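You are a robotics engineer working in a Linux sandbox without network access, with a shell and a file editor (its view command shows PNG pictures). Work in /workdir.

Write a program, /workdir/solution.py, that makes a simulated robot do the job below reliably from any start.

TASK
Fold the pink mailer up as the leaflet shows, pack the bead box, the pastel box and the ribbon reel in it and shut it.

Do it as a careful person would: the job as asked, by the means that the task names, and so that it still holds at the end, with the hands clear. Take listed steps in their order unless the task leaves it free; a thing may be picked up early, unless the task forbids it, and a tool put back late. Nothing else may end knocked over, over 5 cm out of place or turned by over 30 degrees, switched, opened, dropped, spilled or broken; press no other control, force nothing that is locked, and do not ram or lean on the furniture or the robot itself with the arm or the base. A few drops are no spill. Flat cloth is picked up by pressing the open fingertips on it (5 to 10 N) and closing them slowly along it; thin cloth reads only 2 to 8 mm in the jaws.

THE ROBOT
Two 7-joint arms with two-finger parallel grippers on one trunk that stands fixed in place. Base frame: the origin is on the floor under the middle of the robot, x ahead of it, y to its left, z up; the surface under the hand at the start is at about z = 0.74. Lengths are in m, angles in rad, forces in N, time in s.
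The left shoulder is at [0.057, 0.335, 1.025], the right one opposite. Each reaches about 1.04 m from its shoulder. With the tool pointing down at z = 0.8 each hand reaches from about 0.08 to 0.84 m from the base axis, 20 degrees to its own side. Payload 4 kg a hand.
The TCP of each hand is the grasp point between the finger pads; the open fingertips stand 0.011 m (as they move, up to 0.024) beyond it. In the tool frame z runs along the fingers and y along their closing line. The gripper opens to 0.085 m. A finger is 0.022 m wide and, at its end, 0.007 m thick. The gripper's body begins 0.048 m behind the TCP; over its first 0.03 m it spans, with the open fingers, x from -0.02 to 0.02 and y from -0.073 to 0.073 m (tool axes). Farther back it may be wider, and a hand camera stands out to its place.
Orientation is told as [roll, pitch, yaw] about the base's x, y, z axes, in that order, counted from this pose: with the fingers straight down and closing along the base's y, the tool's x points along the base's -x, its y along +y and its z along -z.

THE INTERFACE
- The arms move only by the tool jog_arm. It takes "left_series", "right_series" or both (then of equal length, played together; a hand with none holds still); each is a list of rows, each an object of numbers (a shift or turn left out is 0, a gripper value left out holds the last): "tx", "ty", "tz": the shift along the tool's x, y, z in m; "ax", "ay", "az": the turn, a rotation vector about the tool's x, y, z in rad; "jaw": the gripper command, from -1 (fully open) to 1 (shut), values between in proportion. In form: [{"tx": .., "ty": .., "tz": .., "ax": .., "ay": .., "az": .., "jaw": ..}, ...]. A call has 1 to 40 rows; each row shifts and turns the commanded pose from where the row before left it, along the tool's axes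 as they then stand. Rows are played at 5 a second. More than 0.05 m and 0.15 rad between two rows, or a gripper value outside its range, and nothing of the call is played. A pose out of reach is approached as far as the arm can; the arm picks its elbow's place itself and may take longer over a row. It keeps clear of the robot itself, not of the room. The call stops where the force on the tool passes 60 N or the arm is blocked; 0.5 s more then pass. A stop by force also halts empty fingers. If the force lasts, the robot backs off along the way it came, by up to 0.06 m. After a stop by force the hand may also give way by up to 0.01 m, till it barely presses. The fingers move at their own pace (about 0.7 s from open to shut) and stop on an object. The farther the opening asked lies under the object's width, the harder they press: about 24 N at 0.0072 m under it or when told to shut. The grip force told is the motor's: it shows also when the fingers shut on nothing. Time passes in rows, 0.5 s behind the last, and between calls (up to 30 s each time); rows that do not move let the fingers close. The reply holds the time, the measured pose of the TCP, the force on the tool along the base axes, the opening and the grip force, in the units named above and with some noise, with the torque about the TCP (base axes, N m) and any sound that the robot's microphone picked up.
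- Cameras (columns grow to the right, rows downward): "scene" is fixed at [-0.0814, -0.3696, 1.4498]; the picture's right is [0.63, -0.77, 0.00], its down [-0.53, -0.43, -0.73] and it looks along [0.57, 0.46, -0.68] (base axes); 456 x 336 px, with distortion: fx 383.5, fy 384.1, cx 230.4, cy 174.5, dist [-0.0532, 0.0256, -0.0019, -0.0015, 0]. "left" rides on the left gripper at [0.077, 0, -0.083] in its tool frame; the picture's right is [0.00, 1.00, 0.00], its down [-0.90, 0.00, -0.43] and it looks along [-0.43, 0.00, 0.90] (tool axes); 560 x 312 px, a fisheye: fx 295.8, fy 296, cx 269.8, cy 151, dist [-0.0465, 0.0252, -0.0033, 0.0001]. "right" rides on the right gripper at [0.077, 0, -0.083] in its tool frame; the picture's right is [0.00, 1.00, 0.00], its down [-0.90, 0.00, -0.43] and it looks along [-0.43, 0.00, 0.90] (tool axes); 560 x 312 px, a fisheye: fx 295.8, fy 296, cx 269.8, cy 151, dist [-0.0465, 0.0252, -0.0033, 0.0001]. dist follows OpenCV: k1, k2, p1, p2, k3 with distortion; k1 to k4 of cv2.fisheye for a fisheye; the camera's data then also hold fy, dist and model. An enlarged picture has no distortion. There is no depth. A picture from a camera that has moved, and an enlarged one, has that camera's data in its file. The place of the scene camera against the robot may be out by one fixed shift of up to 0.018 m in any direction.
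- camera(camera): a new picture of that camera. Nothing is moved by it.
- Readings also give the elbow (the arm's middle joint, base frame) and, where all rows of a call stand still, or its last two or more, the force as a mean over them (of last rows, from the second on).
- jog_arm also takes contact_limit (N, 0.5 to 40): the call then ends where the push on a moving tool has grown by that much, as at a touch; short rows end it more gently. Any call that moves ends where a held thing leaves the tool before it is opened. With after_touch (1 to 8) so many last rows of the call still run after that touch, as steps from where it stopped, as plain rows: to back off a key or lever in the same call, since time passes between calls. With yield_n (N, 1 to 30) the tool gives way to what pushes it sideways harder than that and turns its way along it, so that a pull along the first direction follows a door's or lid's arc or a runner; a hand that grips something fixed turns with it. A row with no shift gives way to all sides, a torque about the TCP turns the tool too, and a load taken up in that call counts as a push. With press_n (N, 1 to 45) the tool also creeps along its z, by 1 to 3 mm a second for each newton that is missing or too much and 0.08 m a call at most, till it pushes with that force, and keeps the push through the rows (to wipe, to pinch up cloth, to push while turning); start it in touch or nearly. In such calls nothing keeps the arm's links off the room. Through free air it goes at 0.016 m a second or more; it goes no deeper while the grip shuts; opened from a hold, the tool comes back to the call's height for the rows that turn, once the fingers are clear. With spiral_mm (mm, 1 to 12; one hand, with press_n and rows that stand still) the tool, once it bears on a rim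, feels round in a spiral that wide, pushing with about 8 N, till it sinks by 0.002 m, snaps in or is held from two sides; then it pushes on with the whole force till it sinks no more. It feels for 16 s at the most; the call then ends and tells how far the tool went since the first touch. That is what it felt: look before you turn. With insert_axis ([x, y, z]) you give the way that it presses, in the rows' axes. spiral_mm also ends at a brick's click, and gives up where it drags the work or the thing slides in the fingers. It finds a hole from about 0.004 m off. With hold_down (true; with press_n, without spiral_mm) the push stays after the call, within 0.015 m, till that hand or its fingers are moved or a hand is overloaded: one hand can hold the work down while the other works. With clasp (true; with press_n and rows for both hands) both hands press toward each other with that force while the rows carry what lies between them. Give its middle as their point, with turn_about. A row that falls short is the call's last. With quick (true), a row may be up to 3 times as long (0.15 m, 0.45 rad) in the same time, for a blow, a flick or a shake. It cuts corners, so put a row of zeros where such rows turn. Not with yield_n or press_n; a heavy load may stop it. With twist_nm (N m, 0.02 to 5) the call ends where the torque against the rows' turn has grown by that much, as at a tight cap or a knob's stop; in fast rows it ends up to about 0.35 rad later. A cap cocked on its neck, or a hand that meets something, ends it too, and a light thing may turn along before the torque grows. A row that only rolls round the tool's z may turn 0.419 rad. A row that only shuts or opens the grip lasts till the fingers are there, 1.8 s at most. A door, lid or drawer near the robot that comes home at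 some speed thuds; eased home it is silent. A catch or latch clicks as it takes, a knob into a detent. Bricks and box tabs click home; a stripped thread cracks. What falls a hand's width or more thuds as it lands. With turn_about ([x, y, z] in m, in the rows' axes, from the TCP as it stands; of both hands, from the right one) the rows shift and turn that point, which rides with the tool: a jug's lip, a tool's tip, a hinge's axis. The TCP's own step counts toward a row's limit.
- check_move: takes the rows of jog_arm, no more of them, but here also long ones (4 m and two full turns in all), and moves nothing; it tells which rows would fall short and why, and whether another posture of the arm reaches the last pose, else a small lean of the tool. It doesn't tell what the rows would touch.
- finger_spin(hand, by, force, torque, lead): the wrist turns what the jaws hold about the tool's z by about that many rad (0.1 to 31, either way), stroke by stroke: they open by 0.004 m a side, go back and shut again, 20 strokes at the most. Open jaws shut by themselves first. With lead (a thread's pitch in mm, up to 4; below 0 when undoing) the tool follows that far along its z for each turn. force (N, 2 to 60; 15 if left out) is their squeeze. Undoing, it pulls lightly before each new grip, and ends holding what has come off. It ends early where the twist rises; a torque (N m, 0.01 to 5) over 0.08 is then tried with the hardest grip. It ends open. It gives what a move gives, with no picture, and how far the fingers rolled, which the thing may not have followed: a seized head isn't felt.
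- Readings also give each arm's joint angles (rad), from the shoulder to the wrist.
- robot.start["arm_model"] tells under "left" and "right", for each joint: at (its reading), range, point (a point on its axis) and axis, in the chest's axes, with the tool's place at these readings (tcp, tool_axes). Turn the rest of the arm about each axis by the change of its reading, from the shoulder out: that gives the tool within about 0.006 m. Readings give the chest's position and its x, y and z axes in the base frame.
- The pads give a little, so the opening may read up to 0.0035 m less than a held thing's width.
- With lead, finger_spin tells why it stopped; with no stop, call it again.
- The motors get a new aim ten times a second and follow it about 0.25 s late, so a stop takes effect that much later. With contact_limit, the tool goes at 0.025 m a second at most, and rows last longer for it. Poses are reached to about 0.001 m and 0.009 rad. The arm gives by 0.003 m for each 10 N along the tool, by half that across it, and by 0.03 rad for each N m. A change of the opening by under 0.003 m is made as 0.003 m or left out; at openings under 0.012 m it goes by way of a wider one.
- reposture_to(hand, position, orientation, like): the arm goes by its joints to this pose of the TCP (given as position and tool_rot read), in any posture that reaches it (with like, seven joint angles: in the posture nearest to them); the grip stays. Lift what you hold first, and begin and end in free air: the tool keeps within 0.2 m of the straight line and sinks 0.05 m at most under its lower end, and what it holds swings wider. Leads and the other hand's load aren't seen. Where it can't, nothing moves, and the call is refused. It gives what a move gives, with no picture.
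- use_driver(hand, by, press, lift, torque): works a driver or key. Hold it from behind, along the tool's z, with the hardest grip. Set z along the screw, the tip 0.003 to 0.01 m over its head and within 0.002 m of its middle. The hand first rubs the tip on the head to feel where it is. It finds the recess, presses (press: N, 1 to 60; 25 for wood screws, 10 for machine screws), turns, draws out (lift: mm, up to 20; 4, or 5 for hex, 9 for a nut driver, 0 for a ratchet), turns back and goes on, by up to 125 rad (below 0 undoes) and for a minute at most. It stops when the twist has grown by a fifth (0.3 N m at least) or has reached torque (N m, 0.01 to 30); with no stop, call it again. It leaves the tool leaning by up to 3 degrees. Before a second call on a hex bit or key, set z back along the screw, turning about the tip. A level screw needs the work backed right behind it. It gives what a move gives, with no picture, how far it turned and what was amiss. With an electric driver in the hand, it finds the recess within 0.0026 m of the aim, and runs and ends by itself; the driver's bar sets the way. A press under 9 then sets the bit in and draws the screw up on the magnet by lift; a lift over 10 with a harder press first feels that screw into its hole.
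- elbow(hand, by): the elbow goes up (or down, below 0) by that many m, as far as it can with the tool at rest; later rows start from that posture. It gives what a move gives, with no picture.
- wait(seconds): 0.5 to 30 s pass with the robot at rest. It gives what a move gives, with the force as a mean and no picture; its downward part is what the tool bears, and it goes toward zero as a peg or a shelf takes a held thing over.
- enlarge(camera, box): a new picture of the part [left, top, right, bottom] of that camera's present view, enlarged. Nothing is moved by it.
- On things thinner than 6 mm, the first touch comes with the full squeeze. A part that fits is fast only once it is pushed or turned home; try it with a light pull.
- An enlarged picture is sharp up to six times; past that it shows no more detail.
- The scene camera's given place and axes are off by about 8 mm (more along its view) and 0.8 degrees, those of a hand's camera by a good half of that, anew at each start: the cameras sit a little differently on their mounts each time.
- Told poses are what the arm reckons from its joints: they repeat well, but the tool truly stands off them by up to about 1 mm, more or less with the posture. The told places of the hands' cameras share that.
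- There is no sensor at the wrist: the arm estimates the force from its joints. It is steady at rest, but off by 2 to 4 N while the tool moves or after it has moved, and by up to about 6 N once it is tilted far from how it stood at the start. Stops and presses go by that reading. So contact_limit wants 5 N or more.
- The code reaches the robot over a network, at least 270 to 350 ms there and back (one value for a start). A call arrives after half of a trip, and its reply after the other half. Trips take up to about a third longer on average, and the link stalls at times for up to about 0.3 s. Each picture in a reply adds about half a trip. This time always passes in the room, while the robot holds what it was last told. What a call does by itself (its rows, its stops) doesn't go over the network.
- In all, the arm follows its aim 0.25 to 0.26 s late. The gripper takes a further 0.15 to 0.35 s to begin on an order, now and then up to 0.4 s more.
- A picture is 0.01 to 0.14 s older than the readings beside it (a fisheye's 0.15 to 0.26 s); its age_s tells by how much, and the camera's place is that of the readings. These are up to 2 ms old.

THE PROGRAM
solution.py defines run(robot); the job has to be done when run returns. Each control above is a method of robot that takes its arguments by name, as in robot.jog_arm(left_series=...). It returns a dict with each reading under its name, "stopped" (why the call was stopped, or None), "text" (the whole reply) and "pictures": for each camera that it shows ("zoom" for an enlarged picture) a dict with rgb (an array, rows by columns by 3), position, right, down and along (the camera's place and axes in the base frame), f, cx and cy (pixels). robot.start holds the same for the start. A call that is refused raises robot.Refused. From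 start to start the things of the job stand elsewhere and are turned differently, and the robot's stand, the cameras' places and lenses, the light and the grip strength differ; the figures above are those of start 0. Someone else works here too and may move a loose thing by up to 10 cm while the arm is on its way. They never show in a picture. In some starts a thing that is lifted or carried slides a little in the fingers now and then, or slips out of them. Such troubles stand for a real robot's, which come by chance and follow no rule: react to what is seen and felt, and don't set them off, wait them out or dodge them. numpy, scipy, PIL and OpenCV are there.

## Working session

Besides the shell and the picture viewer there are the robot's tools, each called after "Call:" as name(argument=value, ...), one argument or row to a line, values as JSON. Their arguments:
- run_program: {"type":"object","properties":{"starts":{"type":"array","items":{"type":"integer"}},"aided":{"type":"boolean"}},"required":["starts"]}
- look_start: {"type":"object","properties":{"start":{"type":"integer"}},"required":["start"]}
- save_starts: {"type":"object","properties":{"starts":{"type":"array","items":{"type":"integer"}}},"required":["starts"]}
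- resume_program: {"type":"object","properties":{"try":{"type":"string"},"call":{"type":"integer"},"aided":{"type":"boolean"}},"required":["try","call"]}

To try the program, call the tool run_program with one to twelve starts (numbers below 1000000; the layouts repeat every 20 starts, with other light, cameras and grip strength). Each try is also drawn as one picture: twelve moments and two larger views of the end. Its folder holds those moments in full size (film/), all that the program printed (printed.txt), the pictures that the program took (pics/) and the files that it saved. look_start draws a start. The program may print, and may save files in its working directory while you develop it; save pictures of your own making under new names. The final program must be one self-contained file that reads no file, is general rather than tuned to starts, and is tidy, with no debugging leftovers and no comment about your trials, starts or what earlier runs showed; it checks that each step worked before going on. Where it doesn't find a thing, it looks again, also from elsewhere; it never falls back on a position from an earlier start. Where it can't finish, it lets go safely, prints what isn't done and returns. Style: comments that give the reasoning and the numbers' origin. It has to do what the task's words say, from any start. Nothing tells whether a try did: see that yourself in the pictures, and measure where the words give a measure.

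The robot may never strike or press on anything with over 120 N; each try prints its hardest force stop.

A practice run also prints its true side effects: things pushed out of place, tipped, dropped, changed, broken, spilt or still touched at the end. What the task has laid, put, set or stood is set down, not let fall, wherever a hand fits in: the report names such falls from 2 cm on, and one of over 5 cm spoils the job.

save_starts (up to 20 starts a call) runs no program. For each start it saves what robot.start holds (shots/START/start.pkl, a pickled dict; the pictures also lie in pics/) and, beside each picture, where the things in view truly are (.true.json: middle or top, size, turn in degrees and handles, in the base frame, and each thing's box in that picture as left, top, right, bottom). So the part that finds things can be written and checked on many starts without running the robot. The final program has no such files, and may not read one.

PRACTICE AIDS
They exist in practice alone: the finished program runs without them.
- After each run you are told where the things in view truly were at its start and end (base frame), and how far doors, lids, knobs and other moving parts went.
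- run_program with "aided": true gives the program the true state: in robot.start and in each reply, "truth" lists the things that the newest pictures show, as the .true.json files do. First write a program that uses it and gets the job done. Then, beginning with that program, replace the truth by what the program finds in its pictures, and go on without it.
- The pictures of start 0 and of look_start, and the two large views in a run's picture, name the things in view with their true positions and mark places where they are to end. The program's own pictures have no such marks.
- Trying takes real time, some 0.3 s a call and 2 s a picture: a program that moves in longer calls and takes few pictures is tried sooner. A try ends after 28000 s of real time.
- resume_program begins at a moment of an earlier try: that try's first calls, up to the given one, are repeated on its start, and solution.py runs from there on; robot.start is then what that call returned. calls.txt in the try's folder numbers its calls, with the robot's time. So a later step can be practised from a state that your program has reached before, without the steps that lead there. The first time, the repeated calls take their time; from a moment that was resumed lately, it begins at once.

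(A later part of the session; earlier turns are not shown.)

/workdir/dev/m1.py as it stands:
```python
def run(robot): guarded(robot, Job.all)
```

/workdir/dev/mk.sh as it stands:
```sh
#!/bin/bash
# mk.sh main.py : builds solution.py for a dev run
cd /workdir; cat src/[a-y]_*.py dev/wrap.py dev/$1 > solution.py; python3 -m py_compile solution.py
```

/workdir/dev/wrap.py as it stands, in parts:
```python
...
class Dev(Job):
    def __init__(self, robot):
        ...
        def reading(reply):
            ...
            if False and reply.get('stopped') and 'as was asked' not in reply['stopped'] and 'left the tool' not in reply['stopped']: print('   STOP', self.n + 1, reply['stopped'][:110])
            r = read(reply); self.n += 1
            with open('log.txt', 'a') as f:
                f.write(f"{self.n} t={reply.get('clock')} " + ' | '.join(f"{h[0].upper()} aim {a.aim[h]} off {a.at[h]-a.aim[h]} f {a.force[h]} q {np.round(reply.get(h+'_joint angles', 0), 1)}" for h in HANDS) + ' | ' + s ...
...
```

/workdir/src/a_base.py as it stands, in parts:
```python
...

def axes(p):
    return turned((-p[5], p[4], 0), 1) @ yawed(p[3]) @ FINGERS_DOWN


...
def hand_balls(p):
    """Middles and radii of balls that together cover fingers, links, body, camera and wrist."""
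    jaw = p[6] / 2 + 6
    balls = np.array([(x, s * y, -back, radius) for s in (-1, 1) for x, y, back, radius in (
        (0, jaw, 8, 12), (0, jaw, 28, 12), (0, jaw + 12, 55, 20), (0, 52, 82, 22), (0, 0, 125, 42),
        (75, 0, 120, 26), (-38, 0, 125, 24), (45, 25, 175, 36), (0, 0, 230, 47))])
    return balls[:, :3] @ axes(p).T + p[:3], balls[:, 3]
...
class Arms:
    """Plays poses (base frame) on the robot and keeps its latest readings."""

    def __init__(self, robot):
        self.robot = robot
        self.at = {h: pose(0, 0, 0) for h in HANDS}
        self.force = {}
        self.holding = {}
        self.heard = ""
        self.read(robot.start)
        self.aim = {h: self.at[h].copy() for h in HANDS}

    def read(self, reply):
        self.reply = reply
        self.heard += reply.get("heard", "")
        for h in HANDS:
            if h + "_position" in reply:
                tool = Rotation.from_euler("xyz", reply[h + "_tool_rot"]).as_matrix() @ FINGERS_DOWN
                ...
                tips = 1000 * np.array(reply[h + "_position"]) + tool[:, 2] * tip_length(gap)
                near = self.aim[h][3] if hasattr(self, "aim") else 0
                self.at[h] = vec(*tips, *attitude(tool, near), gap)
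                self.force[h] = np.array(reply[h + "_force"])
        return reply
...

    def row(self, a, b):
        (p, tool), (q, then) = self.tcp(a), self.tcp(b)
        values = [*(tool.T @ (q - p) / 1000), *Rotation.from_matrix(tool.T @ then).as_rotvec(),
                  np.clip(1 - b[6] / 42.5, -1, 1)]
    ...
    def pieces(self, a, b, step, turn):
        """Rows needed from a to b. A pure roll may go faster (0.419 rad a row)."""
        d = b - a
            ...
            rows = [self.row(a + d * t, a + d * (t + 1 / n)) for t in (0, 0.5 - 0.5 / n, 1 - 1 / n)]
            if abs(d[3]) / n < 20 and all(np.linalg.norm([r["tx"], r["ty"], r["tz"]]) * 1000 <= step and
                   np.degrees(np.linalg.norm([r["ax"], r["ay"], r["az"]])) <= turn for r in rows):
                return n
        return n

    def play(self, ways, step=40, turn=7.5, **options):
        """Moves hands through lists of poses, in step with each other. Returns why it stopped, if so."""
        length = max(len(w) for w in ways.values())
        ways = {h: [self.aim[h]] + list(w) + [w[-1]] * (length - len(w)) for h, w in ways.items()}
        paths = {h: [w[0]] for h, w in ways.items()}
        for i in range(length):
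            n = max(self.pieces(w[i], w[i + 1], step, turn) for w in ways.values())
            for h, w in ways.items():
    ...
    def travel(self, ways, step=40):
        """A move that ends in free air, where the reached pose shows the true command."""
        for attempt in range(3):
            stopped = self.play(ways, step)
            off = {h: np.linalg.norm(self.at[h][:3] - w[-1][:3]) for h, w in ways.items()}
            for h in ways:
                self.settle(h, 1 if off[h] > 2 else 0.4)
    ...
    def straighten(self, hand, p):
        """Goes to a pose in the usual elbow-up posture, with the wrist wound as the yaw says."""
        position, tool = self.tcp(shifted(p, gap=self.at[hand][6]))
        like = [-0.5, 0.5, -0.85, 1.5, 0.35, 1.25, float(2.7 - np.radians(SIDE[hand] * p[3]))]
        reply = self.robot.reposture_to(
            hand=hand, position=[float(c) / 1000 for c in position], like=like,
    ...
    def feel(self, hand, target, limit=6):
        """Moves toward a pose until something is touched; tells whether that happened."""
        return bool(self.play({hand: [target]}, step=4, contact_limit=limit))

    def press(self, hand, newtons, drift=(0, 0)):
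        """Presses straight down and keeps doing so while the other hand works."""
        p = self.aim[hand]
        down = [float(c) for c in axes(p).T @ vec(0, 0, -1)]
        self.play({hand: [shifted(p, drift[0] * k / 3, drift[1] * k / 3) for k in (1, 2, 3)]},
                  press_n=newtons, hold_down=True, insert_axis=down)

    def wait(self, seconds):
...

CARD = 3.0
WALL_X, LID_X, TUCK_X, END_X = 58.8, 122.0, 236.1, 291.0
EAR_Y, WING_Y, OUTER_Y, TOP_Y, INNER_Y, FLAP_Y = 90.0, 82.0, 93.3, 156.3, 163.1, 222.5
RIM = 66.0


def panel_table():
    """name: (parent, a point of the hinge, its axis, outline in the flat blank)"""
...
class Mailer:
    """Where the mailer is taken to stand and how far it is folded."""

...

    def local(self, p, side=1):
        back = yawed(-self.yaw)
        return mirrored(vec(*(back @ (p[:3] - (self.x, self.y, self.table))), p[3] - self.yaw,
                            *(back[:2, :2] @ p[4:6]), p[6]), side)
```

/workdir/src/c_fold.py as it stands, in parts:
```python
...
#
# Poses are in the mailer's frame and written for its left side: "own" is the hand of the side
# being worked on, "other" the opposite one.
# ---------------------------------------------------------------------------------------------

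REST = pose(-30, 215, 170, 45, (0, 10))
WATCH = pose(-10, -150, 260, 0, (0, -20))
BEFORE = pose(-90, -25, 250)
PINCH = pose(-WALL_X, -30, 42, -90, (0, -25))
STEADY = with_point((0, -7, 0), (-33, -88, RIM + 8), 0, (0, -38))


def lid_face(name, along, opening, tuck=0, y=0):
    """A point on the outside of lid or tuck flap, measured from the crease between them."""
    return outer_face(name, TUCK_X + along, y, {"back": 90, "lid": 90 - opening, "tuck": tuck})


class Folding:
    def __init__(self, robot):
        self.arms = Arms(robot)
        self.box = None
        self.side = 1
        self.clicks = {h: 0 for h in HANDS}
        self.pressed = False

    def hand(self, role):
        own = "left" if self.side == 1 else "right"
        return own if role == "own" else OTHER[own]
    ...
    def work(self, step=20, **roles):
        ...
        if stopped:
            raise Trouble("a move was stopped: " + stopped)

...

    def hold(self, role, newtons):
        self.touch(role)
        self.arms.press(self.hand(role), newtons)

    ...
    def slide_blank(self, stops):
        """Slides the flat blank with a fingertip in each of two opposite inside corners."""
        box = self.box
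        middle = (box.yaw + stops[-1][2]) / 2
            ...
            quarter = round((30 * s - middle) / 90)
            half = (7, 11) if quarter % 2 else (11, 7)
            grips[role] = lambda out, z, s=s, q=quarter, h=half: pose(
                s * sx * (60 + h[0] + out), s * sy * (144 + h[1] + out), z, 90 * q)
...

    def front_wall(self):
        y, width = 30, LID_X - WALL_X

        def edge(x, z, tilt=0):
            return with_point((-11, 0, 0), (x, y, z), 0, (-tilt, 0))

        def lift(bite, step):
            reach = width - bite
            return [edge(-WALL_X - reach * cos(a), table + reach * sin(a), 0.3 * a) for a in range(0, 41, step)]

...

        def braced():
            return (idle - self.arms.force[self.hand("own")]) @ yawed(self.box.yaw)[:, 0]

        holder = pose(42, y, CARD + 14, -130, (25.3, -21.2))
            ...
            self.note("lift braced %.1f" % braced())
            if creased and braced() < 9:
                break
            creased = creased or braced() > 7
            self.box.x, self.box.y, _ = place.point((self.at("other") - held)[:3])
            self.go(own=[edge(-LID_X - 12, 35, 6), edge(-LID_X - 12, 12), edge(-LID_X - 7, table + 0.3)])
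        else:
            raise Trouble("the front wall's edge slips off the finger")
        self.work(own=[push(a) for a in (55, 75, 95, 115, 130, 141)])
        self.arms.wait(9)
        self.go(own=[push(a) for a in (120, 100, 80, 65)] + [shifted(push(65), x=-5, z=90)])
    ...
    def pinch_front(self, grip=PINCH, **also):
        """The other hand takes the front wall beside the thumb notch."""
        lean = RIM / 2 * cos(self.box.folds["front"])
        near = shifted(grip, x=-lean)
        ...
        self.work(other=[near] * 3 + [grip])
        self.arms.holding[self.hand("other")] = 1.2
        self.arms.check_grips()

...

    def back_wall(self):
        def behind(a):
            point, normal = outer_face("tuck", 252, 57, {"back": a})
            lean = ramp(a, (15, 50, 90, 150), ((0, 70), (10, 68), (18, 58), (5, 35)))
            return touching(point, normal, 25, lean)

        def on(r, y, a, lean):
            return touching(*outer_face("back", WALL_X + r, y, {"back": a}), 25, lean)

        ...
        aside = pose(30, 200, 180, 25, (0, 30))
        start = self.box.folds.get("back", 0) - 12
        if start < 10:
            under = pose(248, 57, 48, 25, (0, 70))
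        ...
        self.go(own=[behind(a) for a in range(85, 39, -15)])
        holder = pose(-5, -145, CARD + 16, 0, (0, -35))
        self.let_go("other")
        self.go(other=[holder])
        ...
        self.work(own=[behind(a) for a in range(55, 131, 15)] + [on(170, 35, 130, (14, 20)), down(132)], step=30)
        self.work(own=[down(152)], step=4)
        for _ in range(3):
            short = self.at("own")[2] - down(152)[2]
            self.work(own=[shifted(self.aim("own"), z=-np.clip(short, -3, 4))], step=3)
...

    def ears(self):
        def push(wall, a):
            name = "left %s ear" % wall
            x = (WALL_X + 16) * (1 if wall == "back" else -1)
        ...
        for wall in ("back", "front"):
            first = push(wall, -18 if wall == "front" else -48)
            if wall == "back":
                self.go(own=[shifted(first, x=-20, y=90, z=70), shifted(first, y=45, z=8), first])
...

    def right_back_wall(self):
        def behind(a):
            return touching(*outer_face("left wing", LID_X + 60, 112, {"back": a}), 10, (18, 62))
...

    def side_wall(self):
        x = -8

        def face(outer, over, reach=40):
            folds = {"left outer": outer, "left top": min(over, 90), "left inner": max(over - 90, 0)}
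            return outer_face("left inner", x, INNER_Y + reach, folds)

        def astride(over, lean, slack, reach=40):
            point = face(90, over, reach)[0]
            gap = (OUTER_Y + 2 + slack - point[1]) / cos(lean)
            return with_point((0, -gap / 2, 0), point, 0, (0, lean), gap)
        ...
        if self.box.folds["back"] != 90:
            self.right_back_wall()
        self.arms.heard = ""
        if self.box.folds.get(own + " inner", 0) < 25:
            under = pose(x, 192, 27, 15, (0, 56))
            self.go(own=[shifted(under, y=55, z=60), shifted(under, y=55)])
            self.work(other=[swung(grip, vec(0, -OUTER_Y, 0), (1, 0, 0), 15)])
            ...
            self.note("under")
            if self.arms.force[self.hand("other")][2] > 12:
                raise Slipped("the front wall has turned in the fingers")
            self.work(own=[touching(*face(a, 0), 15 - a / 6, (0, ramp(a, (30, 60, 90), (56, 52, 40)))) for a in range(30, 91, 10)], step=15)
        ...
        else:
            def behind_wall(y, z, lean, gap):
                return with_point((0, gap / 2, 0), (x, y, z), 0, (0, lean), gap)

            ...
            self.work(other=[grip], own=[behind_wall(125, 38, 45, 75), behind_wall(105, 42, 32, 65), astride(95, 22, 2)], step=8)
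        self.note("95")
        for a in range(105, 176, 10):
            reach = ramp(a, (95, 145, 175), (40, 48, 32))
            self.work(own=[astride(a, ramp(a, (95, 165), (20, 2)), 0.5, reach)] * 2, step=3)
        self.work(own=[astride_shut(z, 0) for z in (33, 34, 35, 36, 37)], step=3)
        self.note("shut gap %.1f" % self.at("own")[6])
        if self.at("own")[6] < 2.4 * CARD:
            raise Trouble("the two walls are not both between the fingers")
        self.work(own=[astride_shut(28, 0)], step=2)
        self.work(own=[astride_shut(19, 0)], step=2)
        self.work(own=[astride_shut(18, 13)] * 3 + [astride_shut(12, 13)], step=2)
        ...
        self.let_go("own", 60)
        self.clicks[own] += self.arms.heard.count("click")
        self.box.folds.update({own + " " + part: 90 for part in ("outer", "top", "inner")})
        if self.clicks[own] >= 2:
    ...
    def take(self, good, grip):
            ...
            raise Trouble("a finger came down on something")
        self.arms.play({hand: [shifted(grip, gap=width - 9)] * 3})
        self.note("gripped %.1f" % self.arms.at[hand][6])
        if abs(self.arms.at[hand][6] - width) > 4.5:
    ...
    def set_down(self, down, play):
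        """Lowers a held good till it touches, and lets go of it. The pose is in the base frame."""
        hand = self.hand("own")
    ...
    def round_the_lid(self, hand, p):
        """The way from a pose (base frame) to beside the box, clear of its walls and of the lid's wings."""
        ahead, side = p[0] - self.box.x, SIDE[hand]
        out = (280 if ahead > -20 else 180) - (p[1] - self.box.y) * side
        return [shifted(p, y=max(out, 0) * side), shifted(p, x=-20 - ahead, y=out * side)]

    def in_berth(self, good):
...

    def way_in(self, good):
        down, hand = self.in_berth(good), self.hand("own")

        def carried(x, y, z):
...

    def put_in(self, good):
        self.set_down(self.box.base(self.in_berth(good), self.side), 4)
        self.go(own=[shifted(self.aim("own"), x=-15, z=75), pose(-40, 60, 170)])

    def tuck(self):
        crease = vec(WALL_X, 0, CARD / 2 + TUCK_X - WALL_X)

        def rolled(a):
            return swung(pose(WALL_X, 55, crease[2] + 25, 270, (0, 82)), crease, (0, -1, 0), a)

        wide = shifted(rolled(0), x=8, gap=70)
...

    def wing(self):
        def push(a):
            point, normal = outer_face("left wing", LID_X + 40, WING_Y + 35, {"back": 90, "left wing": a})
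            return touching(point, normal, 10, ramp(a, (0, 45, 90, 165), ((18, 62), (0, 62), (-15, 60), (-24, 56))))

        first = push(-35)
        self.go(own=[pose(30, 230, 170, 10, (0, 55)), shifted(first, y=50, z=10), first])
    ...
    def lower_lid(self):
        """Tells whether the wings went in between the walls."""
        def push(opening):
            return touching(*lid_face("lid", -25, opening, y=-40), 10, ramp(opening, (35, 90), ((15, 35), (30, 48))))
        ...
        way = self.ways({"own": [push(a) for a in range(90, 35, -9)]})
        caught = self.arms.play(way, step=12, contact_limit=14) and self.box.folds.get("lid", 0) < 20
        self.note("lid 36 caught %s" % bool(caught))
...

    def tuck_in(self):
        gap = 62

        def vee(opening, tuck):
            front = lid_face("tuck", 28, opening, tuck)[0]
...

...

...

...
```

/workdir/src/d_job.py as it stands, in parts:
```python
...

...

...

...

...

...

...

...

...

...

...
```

```bash
cd /workdir && mkdir -p dev/bak038 && cp src/*.py dev/bak038/ && python3 - <<'E'
import re
p='src/a_base.py'; s=open(p).read()
def rep(a,b,n=1):
    global s
    assert s.count(a)==n,(a,s.count(a)); s=s.replace(a,b)
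s='''"""Folds the pink mailer, packs the bead box, the ribbon reel and the pastel box, and shuts it.

The order is the leaflet's: front and back wall, the four ears, the two rolled side walls, and,
once the goods are in, the tuck flap, the wings and the lid.

Card springs back: a crease that is bent to some angle and held there for a few seconds comes to
rest at about 0.6 of it. So each flap is bent far past where it belongs, and then stays there by
itself. One hand can thus do all the bending while the other holds the mailer.

After each step a hand's camera looks down, a model of the mailer's panels is fitted to the
picture, and the step is done over unless the fit shows that it has worked.
"""
'''+s
rep('''    """Plays poses (base frame) on the robot and keeps its latest readings."""

    def __init__(self, robot):
        self.robot = robot
        self.at = {h: pose(0, 0, 0) for h in HANDS}
        self.force = {}
        self.holding = {}
        self.heard = ""
        self.read(robot.start)
        self.aim = {h: self.at[h].copy() for h in HANDS}

    def read(self, reply):
        self.reply = reply
''','''    """Plays poses (base frame) on the robot and keeps its latest readings.

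    Rows are steps from the commanded pose, which is kept in aim; the measured one is in at.
    For a hand that holds something, holding gives the gap under which that thing must be gone.
    """

    def __init__(self, robot):
        self.robot = robot
        self.aim = {h: pose(0, 0, 0) for h in HANDS}
        self.at, self.force, self.holding = {}, {}, {}
        self.heard = ""
        self.read(robot.start)
        self.aim = {h: self.at[h].copy() for h in HANDS}

    def read(self, reply):
''')
rep('''                near = self.aim[h][3] if hasattr(self, "aim") else 0
                self.at[h] = vec(*tips, *attitude(tool, near), gap)
''','''                self.at[h] = vec(*tips, *attitude(tool, self.aim[h][3]), gap)
''')
rep('''    def row(self, a, b):
''','''    def row(self, a, b):
        """The row of jog_arm that leads from one pose to another."""
''')
rep('''        """Rows needed from a to b. A pure roll may go faster (0.419 rad a row)."""''',
    '''        """How many rows lead from a to b. A pure roll may turn 0.419 rad a row instead of 0.15."""''')
rep('''            if abs(d[3]) / n < 20 and all(np.linalg.norm([r["tx"], r["ty"], r["tz"]]) * 1000 <= step and
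                   np.degrees(np.linalg.norm([r["ax"], r["ay"], r["az"]])) <= turn for r in rows):
                return n
''','''            longest = 1000 * max(np.linalg.norm([r["tx"], r["ty"], r["tz"]]) for r in rows)
            widest = np.degrees(max(np.linalg.norm([r["ax"], r["ay"], r["az"]]) for r in rows))
            if abs(d[3]) / n < 20 and longest <= step and widest <= turn:
                break
''')
rep('''        """Moves hands through lists of poses, in step with each other. Returns why it stopped, if so."""
''','''        """Moves hands through lists of poses, in step with each other. Returns why it stopped, if so.

        A row covers at most step mm and turn degrees, which sets the speed. A pose that is
        repeated gives the fingers 0.2 s more to open or shut.
        """
''')
rep('''        """A move that ends in free air, where the reached pose shows the true command."""
        for attempt in range(3):''','''        """A move that ends in free air, where the reached pose shows the true command.

        Poses are reached to about 1 mm; a larger miss means that the arm was held at a limit.
        """
        for _ in range(3):''')
rep('''        position, tool = self.tcp(shifted(p, gap=self.at[hand][6]))
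        like =''','''        position, tool = self.tcp(shifted(p, gap=self.at[hand][6]))
        # These are about the joint angles of a hand that points down over its half of the table.
        like =''')
rep('''        """Moves toward a pose until something is touched; tells whether that happened."""''',
    '''        """Moves toward a pose until something is touched; tells whether that happened.

        The force reading wanders by up to 4 N in motion, hence a limit of 6 N or more.
        """''')
rep('''    def press(self, hand, newtons, drift=(0, 0)):
        """Presses straight down and keeps doing so while the other hand works."""
        p = self.aim[hand]
        down = [float(c) for c in axes(p).T @ vec(0, 0, -1)]
        self.play({hand: [shifted(p, drift[0] * k / 3, drift[1] * k / 3) for k in (1, 2, 3)]},
                  press_n=newtons, hold_down=True, insert_axis=down)
''','''    def press(self, hand, newtons):
        """Presses straight down and keeps doing so while the other hand works."""
        down = [float(c) for c in axes(self.aim[hand]).T @ vec(0, 0, -1)]
        self.play({hand: [self.aim[hand].copy()] * 3}, press_n=newtons, hold_down=True, insert_axis=down)
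''')
rep('''CARD = 3.0
WALL_X, LID_X, TUCK_X, END_X = 58.8, 122.0, 236.1, 291.0
EAR_Y, WING_Y, OUTER_Y, TOP_Y, INNER_Y, FLAP_Y = 90.0, 82.0, 93.3, 156.3, 163.1, 222.5
RIM = 66.0
''','''CARD = 3.0
# Where in the flat blank each panel's crease lies, and where the blank ends.
WALL_X, LID_X, TUCK_X, END_X = 58.8, 122.0, 236.1, 291.0
EAR_Y, WING_Y, OUTER_Y, TOP_Y, INNER_Y, FLAP_Y = 90.0, 82.0, 93.3, 156.3, 163.1, 222.5
# The height of the folded walls over the table.
RIM = 66.0
''')
rep('''    """Where the mailer is taken to stand and how far it is folded."""''',
    '''    """Where the mailer is taken to stand, and the angle of each crease (0 flat, 90 as in the shut box)."""''')
rep('''    def local(self, p, side=1):
''','''    def local(self, p, side=1):
        """A pose in the base frame as one in the mailer's frame."""
''')
rep('''def axes(p):
''','''def axes(p):
    """The tool's axes, as columns."""
''')
rep('''    """Middles and radii of balls that together cover fingers, links, body, camera and wrist."""
''','''    """Middles and radii of balls that together cover fingers, links, body, camera and wrist.

    The sizes are the gripper's given ones and, farther back, those that the scene camera shows.
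    """
''')
open(p,'w').write(s)
E
grep -n "drift" src/*.py; sed -n 1,40p src/a_base.py
```

```text
"""Folds the pink mailer, packs the bead box, the ribbon reel and the pastel box, and shuts it.

The order is the leaflet's: front and back wall, the four ears, the two rolled side walls, and,
once the goods are in, the tuck flap, the wings and the lid.

Card springs back: a crease that is bent to some angle and held there for a few seconds comes to
rest at about 0.6 of it. So each flap is bent far past where it belongs, and then stays there by
itself. One hand can thus do all the bending while the other holds the mailer.

After each step a hand's camera looks down, a model of the mailer's panels is fitted to the
picture, and the step is done over unless the fit shows that it has worked.
"""
import copy
import re

import numpy as np
import cv2
from scipy import ndimage, optimize
from scipy.spatial import cKDTree
from scipy.spatial.transform import Rotation

# All lengths in this file are mm and all angles degrees; metres and radians appear only in Arms.
HANDS = ("left", "right")
SIDE = {"left": 1, "right": -1}
OTHER = {"left": "right", "right": "left"}
FINGERS_DOWN = np.diag([-1.0, 1.0, -1.0])
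SHOULDER = np.array([57.0, 335.0, 1025.0])


class Trouble(Exception):
    """A step has failed and could not be put right."""


class Slipped(Trouble):
    """What a hand held is no longer between its fingers."""


def vec(*parts):
    return np.array(parts, float)
```

```bash
cd /workdir && python3 - <<'E'
p='src/a_base.py'; s=open(p).read()
def rep(a,b,n=1):
    global s
    assert s.count(a)==n,(a,s.count(a)); s=s.replace(a,b)
rep('''    """A step has failed and could not be put right."""


class Slipped(Trouble):
    """What a hand held is no longer between its fingers."""
''','''    """What is seen or felt shows that a step has not worked."""
''')
rep('raise Slipped(','raise Trouble(')
open(p,'w').write(s)

p='src/c_fold.py'; s=open(p).read()
rep('raise Slipped(','raise Trouble(')
rep('''# Poses are in the mailer's frame and written for its left side: "own" is the hand of the side
# being worked on, "other" the opposite one.
# ---------------------------------------------------------------------------------------------

REST = pose(-30, 215, 170, 45, (0, 10))
WATCH = pose(-10, -150, 260, 0, (0, -20))
BEFORE = pose(-90, -25, 250)
PINCH = pose(-WALL_X, -30, 42, -90, (0, -25))
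STEADY = with_point((0, -7, 0), (-33, -88, RIM + 8), 0, (0, -38))

''','''# Poses are in the mailer's frame and written for its left side: "own" is the hand of the side
# being worked on, "other" the opposite one. Places follow from the panels' geometry. Leans are
# such that the gripper's body, 146 mm wide from 60 mm behind the fingertips, clears the table,
# the standing card and the second hand. Under load a hand gives by about 0.45 mm a newton.
# ---------------------------------------------------------------------------------------------

# Out of the way beside the mailer.
REST = pose(-30, 215, 170, 45, (0, 10))
# With the whole mailer in the camera's view, and room for the second hand to work in it.
WATCH = pose(-10, -150, 260, 0, (0, -20))
# Above and before the front wall, from where it is reached without passing the lid.
BEFORE = pose(-90, -25, 250)
# Holding the front wall beside its thumb notch.
PINCH = pose(-WALL_X, -30, 42, -90, (0, -25))
# Over the top of the far side wall, from outside the lid's sweep.
STEADY = with_point((0, -7, 0), (-33, -88, RIM + 8), 0, (0, -38))


def cage_corner(yaw):
    """Signs of the blank's inside corner that lies farthest to the left at this turn.

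    A fingertip in the corner between an ear and a side flap stands at (71, 151).
    """
    return max(((sx, sy) for sx in (1, -1) for sy in (1, -1)), key=lambda c: (yawed(yaw) @ (71 * c[0], 151 * c[1], 0))[1])

''')
rep('''class Folding:
    def __init__(self, robot):
''','''class Folding:
    """The hands' work on the mailer. Each move notes in box.folds what it expects to have done."""

    def __init__(self, robot):
''')
rep('''    def hold(self, role, newtons):
''','''    def hold(self, role, newtons):
        """Holds down what is under a hand's fingertips."""
''')
rep('''        """Slides the flat blank with a fingertip in each of two opposite inside corners."""
''','''        """Slides the flat blank through a list of (x, y, yaw).

        The card's friction is the same on the pads as on the table, so pressing on it would not
        drag it. Instead a fingertip stands on the table in each of two opposite inside corners,
        where the side flap's edge (x = 60) meets the ear's end (y = 144), 0.6 mm off the card.
        """
''')
rep('''            half = (7, 11) if quarter % 2 else (11, 7)
''','''            half = (7, 11) if quarter % 2 else (11, 7)  # of the fingertips, along the mailer's x and y
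''')
rep('''    def front_wall(self):
        y, width''','''    def front_wall(self):
        """Raises the front wall of the flat blank.

        No finger gets under flat card. So the other hand holds the floor down, and a fingertip
        pushes against the wall's free edge and takes it up by friction: the fresh crease wants
        15 N for that, or about 8 mm of bite. From 40 degrees the wall springs back to some 12,
        and a second, equal stroke meets no edge but goes under the wall like a wedge.
        """
        y, width''')
rep('''        def braced():
            return''','''        def braced():
            """The push against the wall's edge."""
            return''')
rep('''            if creased and braced() < 9:
                break
            creased = creased or braced() > 7
''','''            if creased and braced() < 9:
                break
            # A finger that is still braced at the end of the stroke has not slipped off the edge.
            creased = creased or braced() > 7
            # The blank gives way with the hand that holds it.
''')
rep('''        self.work(own=[push(a) for a in (55, 75, 95, 115, 130, 141)])
''','''        # Past 141 degrees the ears would jam on the side flaps. The set grows with a time constant of 4 s.
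        self.work(own=[push(a) for a in (55, 75, 95, 115, 130, 141)])
''')
rep('''        """The other hand takes the front wall beside the thumb notch."""
        lean =''','''        """The other hand takes the front wall and sets it upright. It is the mailer's handle."""
        lean =''')
rep('''        self.arms.holding[self.hand("other")] = 1.2
''','''        # The card reads 2 to 3 mm between the pads.
        self.arms.holding[self.hand("other")] = 1.2
''')
rep('''    def back_wall(self):
        def behind(a):''','''    def back_wall(self):
        """Raises back wall, lid and tuck flap as one plate.

        The blank is lifted by its front wall and rolled, a level finger goes under the tuck flap,
        and the blank is put down on it. With that long lever the crease at the floor yields
        first, and the lid's stays flat, so the lid ends upright and clear of the side walls.
        """
        def behind(a):''')
rep('''        start = self.box.folds.get("back", 0) - 12
        if start < 10:''','''        # A plate that stands open already is met 12 degrees under where it was seen.
        start = self.box.folds.get("back", 0) - 12
        if start < 10:''')
rep('''        holder = pose(-5, -145, CARD + 16, 0, (0, -35))
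''','''        # The plate is to come down over the floor; now that it is softer, holding a side flap will do.
        holder = pose(-5, -145, CARD + 16, 0, (0, -35))
''')
rep('''        self.work(own=[down(152)], step=4)
        for _ in range(3):
''','''        # To rest at 88 degrees the wall has to reach 152, which bends its ears back on the side flaps.
        # That is pushed on the wall itself, or the lid would bend, and the arm's give is made up for.
        self.work(own=[down(152)], step=4)
        for _ in range(3):
''')
rep('''    def ears(self):
''','''    def ears(self):
        """Pushes the two ears of one side in to 165 degrees, from where they come back to 80."""
''')
rep('''            first = push(wall, -18 if wall == "front" else -48)
''','''            # The finger starts well behind the ear, the more so as the back one has been bent outward.
            first = push(wall, -18 if wall == "front" else -48)
''')
rep('''    def right_back_wall(self):
''','''    def raise_back_wall(self):
        """Nudges the back wall upright by a wing; the friction in its crease keeps it there.

        It sags by some 8 degrees when its ears are bent, and under 86 the corner of its ear
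        stands higher than the side wall's top can be folded.
        """
''')
rep('self.right_back_wall()','self.raise_back_wall()')
rep('''    def side_wall(self):
        x = -8

        def face(outer, over, reach=40):
''','''    def side_wall(self):
        """Raises a side flap, rolls it over the ears and locks its two tabs in the floor's slots."""
        x = -8

        def face(outer, over, reach=40):
            """A point on the inner wall, when top and inner wall together are turned by over."""
''')
rep('''        def astride(over, lean, slack, reach=40):
''','''        def astride(over, lean, slack, reach=40):
            """One finger on the inner wall, the other slack mm behind the outer wall."""
''')
rep('''        if self.box.folds.get(own + " inner", 0) < 25:
''','''        if self.box.folds.get(own + " inner", 0) < 25:
            # The mailer is tipped by its front wall, and put down with the flap on a finger.
''')
rep('''            if self.arms.force[self.hand("other")][2] > 12:
''','''            # Set down as it was taken up, the mailer pushes back with a few newtons only.
            if self.arms.force[self.hand("other")][2] > 12:
''')
rep('''        else:
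            def behind_wall''','''        else:
            # A flap that has sprung open again is curled, and is scooped up with open jaws.
            def behind_wall''')
rep('''        self.note("95")
''','''        self.note("95")
        # The jaws close step by step. The tabs would strike the floor short of their slots, so
        # over the last 30 degrees the fingers rise and drag the inner wall up with them.
''')
rep('''        if self.at("own")[6] < 2.4 * CARD:
''','''        # Two walls with the ears between them are three layers of card.
        if self.at("own")[6] < 2.4 * CARD:
''')
rep('''        self.work(own=[astride_shut(28, 0)], step=2)
''','''        # Shut, they drag the tabs down into the slots; a push on the top then drives them home.
        self.work(own=[astride_shut(28, 0)], step=2)
''')
rep('''        self.clicks[own] += self.arms.heard.count("click")
''','''        # Each tab clicks as it locks.
        self.clicks[own] += self.arms.heard.count("click")
''')
rep('''        self.arms.play({hand: [shifted(grip, gap=width - 9)] * 3})
''','''        # The grip is at its hardest from 7.2 mm under the width; the pads give by up to 3.5 mm.
        self.arms.play({hand: [shifted(grip, gap=width - 9)] * 3})
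''')
rep('''        """Lowers a held good till it touches, and lets go of it. The pose is in the base frame."""''',
    '''        """Lowers a held good till it touches, and opens by play mm a side. The pose is in the base frame."""''')
rep('''        """The way from a pose (base frame) to beside the box, clear of its walls and of the lid's wings."""
''','''        """The way from a pose (base frame) to beside the box, clear of its walls and of the lid's wings.

        The wings reach out to y = 135, and an open hand with its wrist takes another 145 mm.
        """
''')
rep('''    def way_in(self, good):
''','''    def way_in(self, good):
        """The way of a held good to just over its berth: low over the table, and high only across the wall."""
''')
rep('''    def put_in(self, good):
''','''    def put_in(self, good):
        """Sets a good down in its berth, and leaves the mailer away from the lid."""
''')
rep('''    def tuck(self):
''','''    def tuck(self):
        """Takes the tuck flap from the side and turns it about its crease, which spares the lid's own.

        It is left at 55 degrees: still stiff enough to press on the front wall and hold the lid shut.
        """
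''')
rep('''    def wing(self):
''','''    def wing(self):
        """Bends a wing of the upright lid as far as it goes.

        It has to rest at 88 degrees or more, or it will land on the side wall's top.
        """
''')
rep('''        """Tells whether the wings went in between the walls."""
''','''        """Pushes the lid down till it is 36 degrees open; tells whether the wings went in between the walls."""
''')
rep('''        caught = self.arms.play(way''','''        # A fresh lid that is stopped on the way has a wing on a wall's top.
        caught = self.arms.play(way''')
rep('''    def tuck_in(self):
        gap = 62

        def vee(opening, tuck):
''','''    def tuck_in(self):
        """Shuts the lid with its tuck flap inside the front wall.

        The open jaws come down over the crease between the two like a V-block: the rear finger
        lowers the lid while the front one bends the flap. The flap's edge reaches the rim when
        the lid is 27 degrees open, and passes inside it only if bent to 104 degrees by then.
        """
        gap = 62

        def vee(opening, tuck):
''')
rep('''        def last(opening):
''','''        def last(opening):
            """Wide open, so that the rear finger alone presses and the front one passes outside the wall."""
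''')
rep('''        backstop = touching(''','''        # The front finger would push the mailer away, so the other hand goes behind the back wall.
        backstop = touching(''')
rep('''    def press_lid(self):
''','''    def press_lid(self):
        """Presses on the lid near its front, where it goes down to the rim only if the flap is inside."""
''')
open(p,'w').write(s)
E
sed -n 1,12p src/d_job.py
```

```text
# ---------------------------------------------------------------------------------------------
# Making room
# ---------------------------------------------------------------------------------------------

def cage_corner(yaw):
    """The blank's inside corner that lies farthest to the left at this turn."""
    return max(((sx, sy) for sx in (1, -1) for sy in (1, -1)), key=lambda c: (yawed(yaw) @ (71 * c[0], 151 * c[1], 0))[1])


def slide_stops(box, x, y):
```

```bash
cd /workdir && python3 - <<'E'
import pickle,glob,json,numpy as np
np.set_printoptions(precision=2,suppress=True,linewidth=200)
B=json.load(open('dev/bench.json'))
for L in range(20):
    s=pickle.load(open(f'shots/{L}/start.pkl','rb')); T={}
    for f in glob.glob(f'shots/{L}/pics/*.true.json'):
        for t in json.load(open(f))['things']: T[t['name']]=t
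    g=lambda n:'%4.0f,%4.0f'%tuple(np.array(T[n]['centre'][:2])*1e3)
    print(L,np.array(s['left_position']),np.array(s['right_position']),'M',g('pink mailer'),'%4.0f'%((T['pink mailer']['yaw']+270)%360-180),'b',g('bead box'),'r',g('ribbon reel'),'p',g('pastel box'),np.round(B[str(L)]).astype(int), [n for n in T if 'mailer' not in n and n not in('bead box','ribbon reel','pastel box')])
E
```

```text
0 [0.47 0.27 1.07] [ 0.52 -0.17  1.  ] M  395,  78   17 b  291,-147 r  409,-231 p  413, 370 [ 200 -430  685  -30] []
1 [0.51 0.19 1.04] [ 0.5  -0.22  1.01] M  341,  18   -2 b  488,-244 r  580,-181 p  445, 274 [ 235 -335  720   65] []
2 [0.53 0.14 1.01] [ 0.56 -0.3   0.98] M  412, -27  -23 b  516,-326 r  436,-280 p  510, 293 [ 250 -400  735    0] ['owl wing']
3 [0.52 0.16 1.02] [ 0.43 -0.33  1.06] M  367, -47   -1 b  429,-339 r  540,-253 p  508, 242 [ 198 -430  683  -30] []
4 [0.49 0.24 1.02] [ 0.55 -0.31  1.  ] M  444, -15   23 b  739,-185 r  620,-250 p  543, 345 [ 298 -330  783   70] ['owl wing']
5 [0.53 0.1  0.97] [ 0.48 -0.42  1.  ] M  408, -83   -3 b  591,-332 r  490,-357 p  553, 197 [ 260 -495  745  -95] ['owl wing']
6 [0.38 0.01 1.05] [ 0.49 -0.38  1.  ] M  312, -87   -7 b  577,-339 r  435,-324 p  614, 185 [ 195 -495  680  -95] ['owl wing']
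7 [0.52 0.15 1.01] [ 0.5  -0.22  1.  ] M  489,  45  -10 b  467,-297 r  592,-240 p  671, 197 [ 335 -385  820   15] []
8 [0.46 0.07 1.08] [ 0.54 -0.31  0.97] M  481, -72   30 b  507,-364 r  629,-360 p  692, 231 [ 298 -482  783  -82] []
9 [0.51 0.2  1.02] [ 0.52 -0.16  0.98] M  453,  80  117 b  272,-222 r  504,-208 p  590, 286 [ 198 -378  683   22] []
10 [0.53 0.12 0.98] [ 0.48 -0.25  0.99] M  412,  11  -51 b  519,-351 r  342,-234 p  454, 259 [ 200 -430  685  -30] []
11 [0.51 0.19 1.01] [ 0.51 -0.3   1.03] M  406,  41    8 b  427,-313 r  589,-267 p  556, 334 [ 252 -360  737   40] []
12 [0.38 0.   1.02] [ 0.51 -0.4   1.08] M  457,-172   10 b  599,-382 r  381,-402 p  595, 198 [ 305 -480  790  -80] []
13 [0.48 0.26 1.02] [ 0.45 -0.12  1.07] M  444,  67   21 b  329,-151 r  422,-186 p  459, 401 [ 280 -375  765   25] []
14 [0.46 0.06 1.02] [ 0.53 -0.46  1.04] M  405,-157   14 b  663,-385 r  369,-419 p  498, 228 [ 246 -482  731  -82] ['owl wing']
15 [0.45 0.1  1.07] [ 0.56 -0.39  0.98] M  326, -25   -7 b  565,-234 r  354,-315 p  485, 323 [ 198 -430  683  -30] ['owl wing', 'owl beak', 'eye disc']
16 [0.54 0.08 0.99] [ 0.45 -0.3   1.05] M  429, -50  -11 b  489,-344 r  647,-283 p  634, 151 [ 250 -415  735  -15] []
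17 [0.48 0.26 1.05] [ 0.5  -0.2   0.99] M  432,  80  -32 b  398,-196 r  538,-208 p  624, 271 [ 250 -375  735   25] []
18 [0.51 0.2  0.98] [ 0.49 -0.23  0.98] M  485,  52   27 b  585,-259 r  721,-139 p  711, 324 [ 330 -365  815   35] []
19 [0.52 0.17 1.03] [ 0.42 -0.2   1.08] M  339,  18   -9 b  622,-233 r  487,-266 p  629, 240 [ 195 -375  680   25] []
```

```bash
cd /workdir && python3 - <<'E'
p='src/d_job.py'; s=open(p).read()
def rep(a,b,n=1):
    global s
    assert s.count(a)==n,(a,s.count(a)); s=s.replace(a,b)
i=s.index('def cage_corner'); k=s.index('def slide_stops'); s=s[:i]+s[k:]
rep('''    """For each square of the map, how far it is from all that the card or a low hand will yet sweep."""
''','''    """For each square of the map, how far it is from all that the card or a low hand will yet sweep.

    The blank is to lie at flat while its two long walls are raised, and then to stand at upright.
    """
''')
rep('''        mark_band(flat[0] - 150, flat[0], 165)
    mark_band(min(box.x, upright[0]) - 62''','''        mark_band(flat[0] - 150, flat[0], 165)
    # The side flaps, the ears with the hands that bend them, and the finger that goes under a flap.
    mark_band(min(box.x, upright[0]) - 62''')
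rep('''class Job(Folding):
    def __init__(self, robot):
        super().__init__(robot)
        self.cameras = {h: Camera() for h in HANDS}
''','''class Job(Folding):
    """Looks, decides on the next move, and checks it."""

    def __init__(self, robot):
        super().__init__(robot)
        self.troubles = (Trouble, robot.Refused)
        self.cameras = {h: Camera() for h in HANDS}
        # The floor is 114 x 170 mm inside. The two smaller goods go along the back wall, with the
        # wrist leaning away from the lid and tilted away from the nearer side wall, since the
        # gripper's links are 114 mm wide at the rim. The pastel box goes before them.
''')
rep('''        self.bench = self.chart = self.flat = self.upright = self.looker = None

''','''        self.bench = self.chart = self.flat = self.upright = None
        # The hand that has last looked at the mailer, as long as nothing has been done since.
        self.looker = None

''')
rep('''    def overview(self, height=1080):''','''    def overview(self, height):''')
rep('''    def survey(self):
        for h in HANDS:
            self.arms.straighten(h, mirrored(pose(450, 250, 1000, 30), SIDE[h]))
''','''    def survey(self):
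        """Finds the blank, the table and the goods. The blank's outline also calibrates the cameras."""
        for h in HANDS:
            with contextlib.suppress(self.arms.robot.Refused):
                self.arms.straighten(h, mirrored(pose(450, 250, 1000, 30), SIDE[h]))
''')
rep('''            values, fitting = fit_outline(views, "pink", shape_of, np.r_[guess''','''            # The table is at about 740, and a hand's camera may be off by 4 mm and 0.4 degrees.
            values, fitting = fit_outline(views, "pink", shape_of, np.r_[guess''')
rep('''            if share > 0.4 and fitting > 400:''','''            # A blank in plain view is pink nearly all over, and gives over a thousand points that fit.
            if share > 0.4 and fitting > 400:''')
rep('''        """The other hand looks down on the mailer; updates it and the goods."""
''','''        """The other hand looks down on the mailer; updates it and the goods.

        A true fit leaves under 3 % of the silhouette amiss. A mailer that has moved is looked at
        again from over its new place, and one that is not recognised, from all around.
        """
''')
rep('''        """How awkward a pose is: turned from the wrist's easy yaw, at the end of its reach, or near other things."""
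        if not''','''        """How awkward a pose is: turned from the wrist's easy yaw, at the end of its reach, or near other things.

        The unit is one degree of yaw; 1 mm too little reach counts 10 and 1 mm too little room 60.
        """
        # The last joint's range, with some room left for leaning.
        if not''')
rep('''        """Puts a good on the nearest free place on its side where it is easily taken again."""
        self.spot(good, False)
        points, start, grip = self.chart.points, good.place, self.best_grip(good, False)
''','''        """Puts a good on the nearest free place on its side where it is easily taken again."""
        self.spot(good, False)
        points, start, grip = self.chart.points, good.place, self.best_grip(good, False)
        # It stays on the table and in reach, and an open finger (28 mm) fits between it and all else.
''')
i=s.index('    def go_watched'); k=s.index('    # The order of work')
s=s[:i]+'''    def go_watched(self, way, tolerance):
        """The own hand goes in short legs, between which the other sees whether the mailer still stands there."""
        for start, end in zip([self.aim("own")] + way, way):
            legs = int(np.linalg.norm(end[:3] - start[:3]) / 60) + 1
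            for leg in range(legs):
                self.go(own=[start + (end - start) * (leg + 1) / legs])
                share = vacated(self.view(self.hand("other")), self.box, self.arms.at[self.hand("own")])
                self.note("vacated %.3f at %s" % (share, self.aim("own")[:3]))
                if share > tolerance:
                    return False
        return True

    def pack(self, good):
        self.spot(good, True)
        # More strain than any yaw alone can give: it is first put where it can be taken the right way.
        if self.strain(self.best_grip(good, True), good) > 450:
            self.move_aside(good)
            self.spot(good, True)
        self.take(good, self.best_grip(good, True))
        # A shift of 15 mm bares about 2 % of the silhouette. The tolerance grows, in case it was noise.
        for tolerance in (0.02, 0.03, 0.05, 0.08):
            self.go(other=[WATCH])
            if self.go_watched(self.way_in(good), tolerance):
                self.put_in(good)
                return
            # The good waits outside while the mailer is found and brought back to its place.
            p = self.aim("own")
            p[2] = max(p[2], 95 if p[1] < 160 else 0)
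            self.go(own=[p, shifted(p, y=max(300 - p[1], 0))])
            self.look()
            if self.set_right():
                self.look()
        raise Trouble("the mailer does not stay in its place")

'''+s[k:]
rep('''        """The blank lies with room for a finger before it and the leaflet behind; the box stands in easy reach."""
''','''        """Chooses where to work, so that as few goods as can be are in the way.

        The flat blank needs table for a finger before it, and must not reach the leaflet. Later
        the mailer stands at x = 450 or more, where hands that lean toward the robot can reach it.
        """
''')
rep('''        """Deals with one thing that would hinder the next step, if there is any."""
''','''        """Deals with one thing that would hinder the next step; tells whether there was any."""
''')
i=s.index('    def stage(')
s=s[:i]+'''    def stage(self, what, side, move, done, doubts=(), both_ways=False):
        """Makes a move, up to five times, till a look shows that it has worked.

        Doubts are the angles at which the move may have left its creases if it has failed.
        """
        tries, troubled = 0, False
        for _ in range(16):
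            try:
                if troubled:
                    troubled = False
                    self.back_off()
                self.side = side
                if self.looker != self.hand("other"):
                    self.look(doubts if tries else (), both_ways and tries > 0)
                if done():
                    return
                if tries == 5:
                    break
                self.looker = None
                if not self.set_right():
                    tries += 1
                    move()
            except self.troubles as trouble:
                print("Trouble with %s: %s." % (what, trouble))
                self.note("trouble: %s" % trouble)
                self.looker, troubled = None, True
        raise Trouble("there is no getting on with " + what)

    def bent(self, least, *names):
        return all(self.box.folds.get(name, 0) > least for name in names)

    def flaps(self):
        """Bends the tuck flap and the own side's wing, as far as they are not bent yet."""
        self.pinch_front()
        if not self.bent(35, "tuck"):
            self.tuck()
        if not self.bent(70, self.hand("own") + " wing"):
            self.wing()
        self.unpinch()

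    def lid(self):
        if self.bent(76, "lid"):
            self.press_lid()
        elif self.lower_lid():
            self.tuck_in()
        else:
            for side in (1, -1):
                self.side = side
                self.retire(*HANDS)
                self.pinch_front()
                self.wing()
                self.unpinch()

    def steps(self):
        """The job in its order, as arguments of stage. Each check asks for what the next move needs."""
        yield "the front wall", 1, self.front_wall, lambda: self.bent(72, "front"), [{"front": a} for a in (3, 25, 50, 81)]
        yield "the back wall", 1, self.back_wall, lambda: self.bent(78, "back"), [{"back": a} for a in (3, 30, 58, 88)]
        for h in HANDS:
            ears = h + " front ear", h + " back ear"
            yield ("the %s ears" % h, SIDE[h], self.ears, lambda: self.bent(55, *ears),
                   [dict(zip(ears, angles)) for angles in ((80, 5), (5, 80), (5, 5))], True)
        for h in HANDS[::-1]:
            parts = h + " outer", h + " top", h + " inner"
            yield ("the %s side wall" % h, SIDE[h], self.side_wall, lambda: self.clicks[h] >= 2 and self.bent(80, parts[0]),
                   [dict(zip(parts, angles)) for angles in ((3, 3, 3), (45, 15, 3), (50, 45, 55))])
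        for good in self.goods:
            # The hand that is to take the good does the looking.
            side = -1 if good.place is None or good.place[1] > self.box.y else 1
            yield "packing the " + good.name, side, lambda: self.pack(good), lambda: good.packed
        yield ("the tuck flap and left wing", 1, self.flaps, lambda: self.bent(35, "tuck") and self.bent(70, "left wing"),
               [{"tuck": 3}, {"left wing": 3}, {"left wing": 45}])
        yield "the right wing", -1, self.flaps, lambda: self.bent(70, "right wing"), [{"right wing": a} for a in (3, 45)]
        yield "the lid", -1, self.lid, lambda: self.pressed and self.bent(82, "lid"), [{"lid": a, "tuck": 60} for a in (3, 30, 54)]

    def do(self):
        """Does the job, or as much of it as can be done, and leaves the hands clear."""
        steps, what = self.steps(), "finding the mailer"
        try:
            self.survey()
            self.choose_place()
            for what, *how in steps:
                self.stage(what, *how)
        except self.troubles as trouble:
            print("Giving up: %s." % trouble)
            print("Not done: %s." % ", ".join([what] + [step[0] for step in steps]))
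            self.note("giving up: %s" % trouble)
            with contextlib.suppress(*self.troubles):
                if self.box:
                    self.back_off()
        else:
            print("The mailer is folded, packed and shut.")
            with contextlib.suppress(*self.troubles):
                self.retire(*HANDS)
'''
open(p,'w').write(s)
open('src/z_run.py','w').write('''

def run(robot):
    Job(robot).do()
''')
p='src/a_base.py'; s=open(p).read(); rep('import copy\n','import contextlib\nimport copy\n'); open(p,'w').write(s)
p='dev/wrap.py'; s=open(p).read()
rep("            r = read(reply); self.n += 1\n","            r = read(reply); self.n += 1; a.reply = reply\n")
open(p,'w').write(s)
open('dev/m1.py','w').write('def run(robot): Dev(robot).do()\n')
open('dev/final.sh','w').write('''#!/bin/bash
# builds the tidy single file
cd /workdir; cat src/[a-z]_*.py | grep -v '^\\s*self\\.note(' > solution.py; python3 -m py_compile solution.py; grep -n "note" solution.py
''')
E
chmod +x dev/final.sh; grep -h "survey" runs/037*/notes.txt | cut -c1-60; grep -h "misfit" runs/037_start1{01,02,05,06,08,09,13,15,16,17,19}/notes.txt | sed 's/.*misfit \([0-9.]*\).*/\1/' | sort -n | tail -8 | tr '\n' ' '
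```

```text
#12 survey share 0.95 fitting 1728 table 740.3 t=21.0 fL 0,0
#12 survey share 0.95 fitting 1986 table 740.4 t=21.5 fL 2,2
#12 survey share 0.94 fitting 2029 table 739.9 t=35.0 fL -1,
#12 survey share 0.97 fitting 1801 table 739.7 t=35.0 fL 0,0
#12 survey share 0.95 fitting 1768 table 741.2 t=34.6 fL 1,0
#12 survey share 0.94 fitting 1993 table 739.1 t=20.9 fL 2,1
#12 survey share 0.96 fitting 1974 table 739.9 t=22.0 fL 0,-
#12 survey share 0.91 fitting 1916 table 740.2 t=20.9 fL -0,
#12 survey share 0.96 fitting 1812 table 740.3 t=21.1 fL 1,-
#12 survey share 0.94 fitting 1925 table 740.6 t=34.6 fL -1,
#12 survey share 0.97 fitting 1939 table 739.8 t=22.3 fL 0,-
#12 survey share 0.79 fitting 1784 table 740.2 t=21.1 fL 0,-
0.007 0.007 0.008 0.008 0.008 0.008 0.022 0.032 
```

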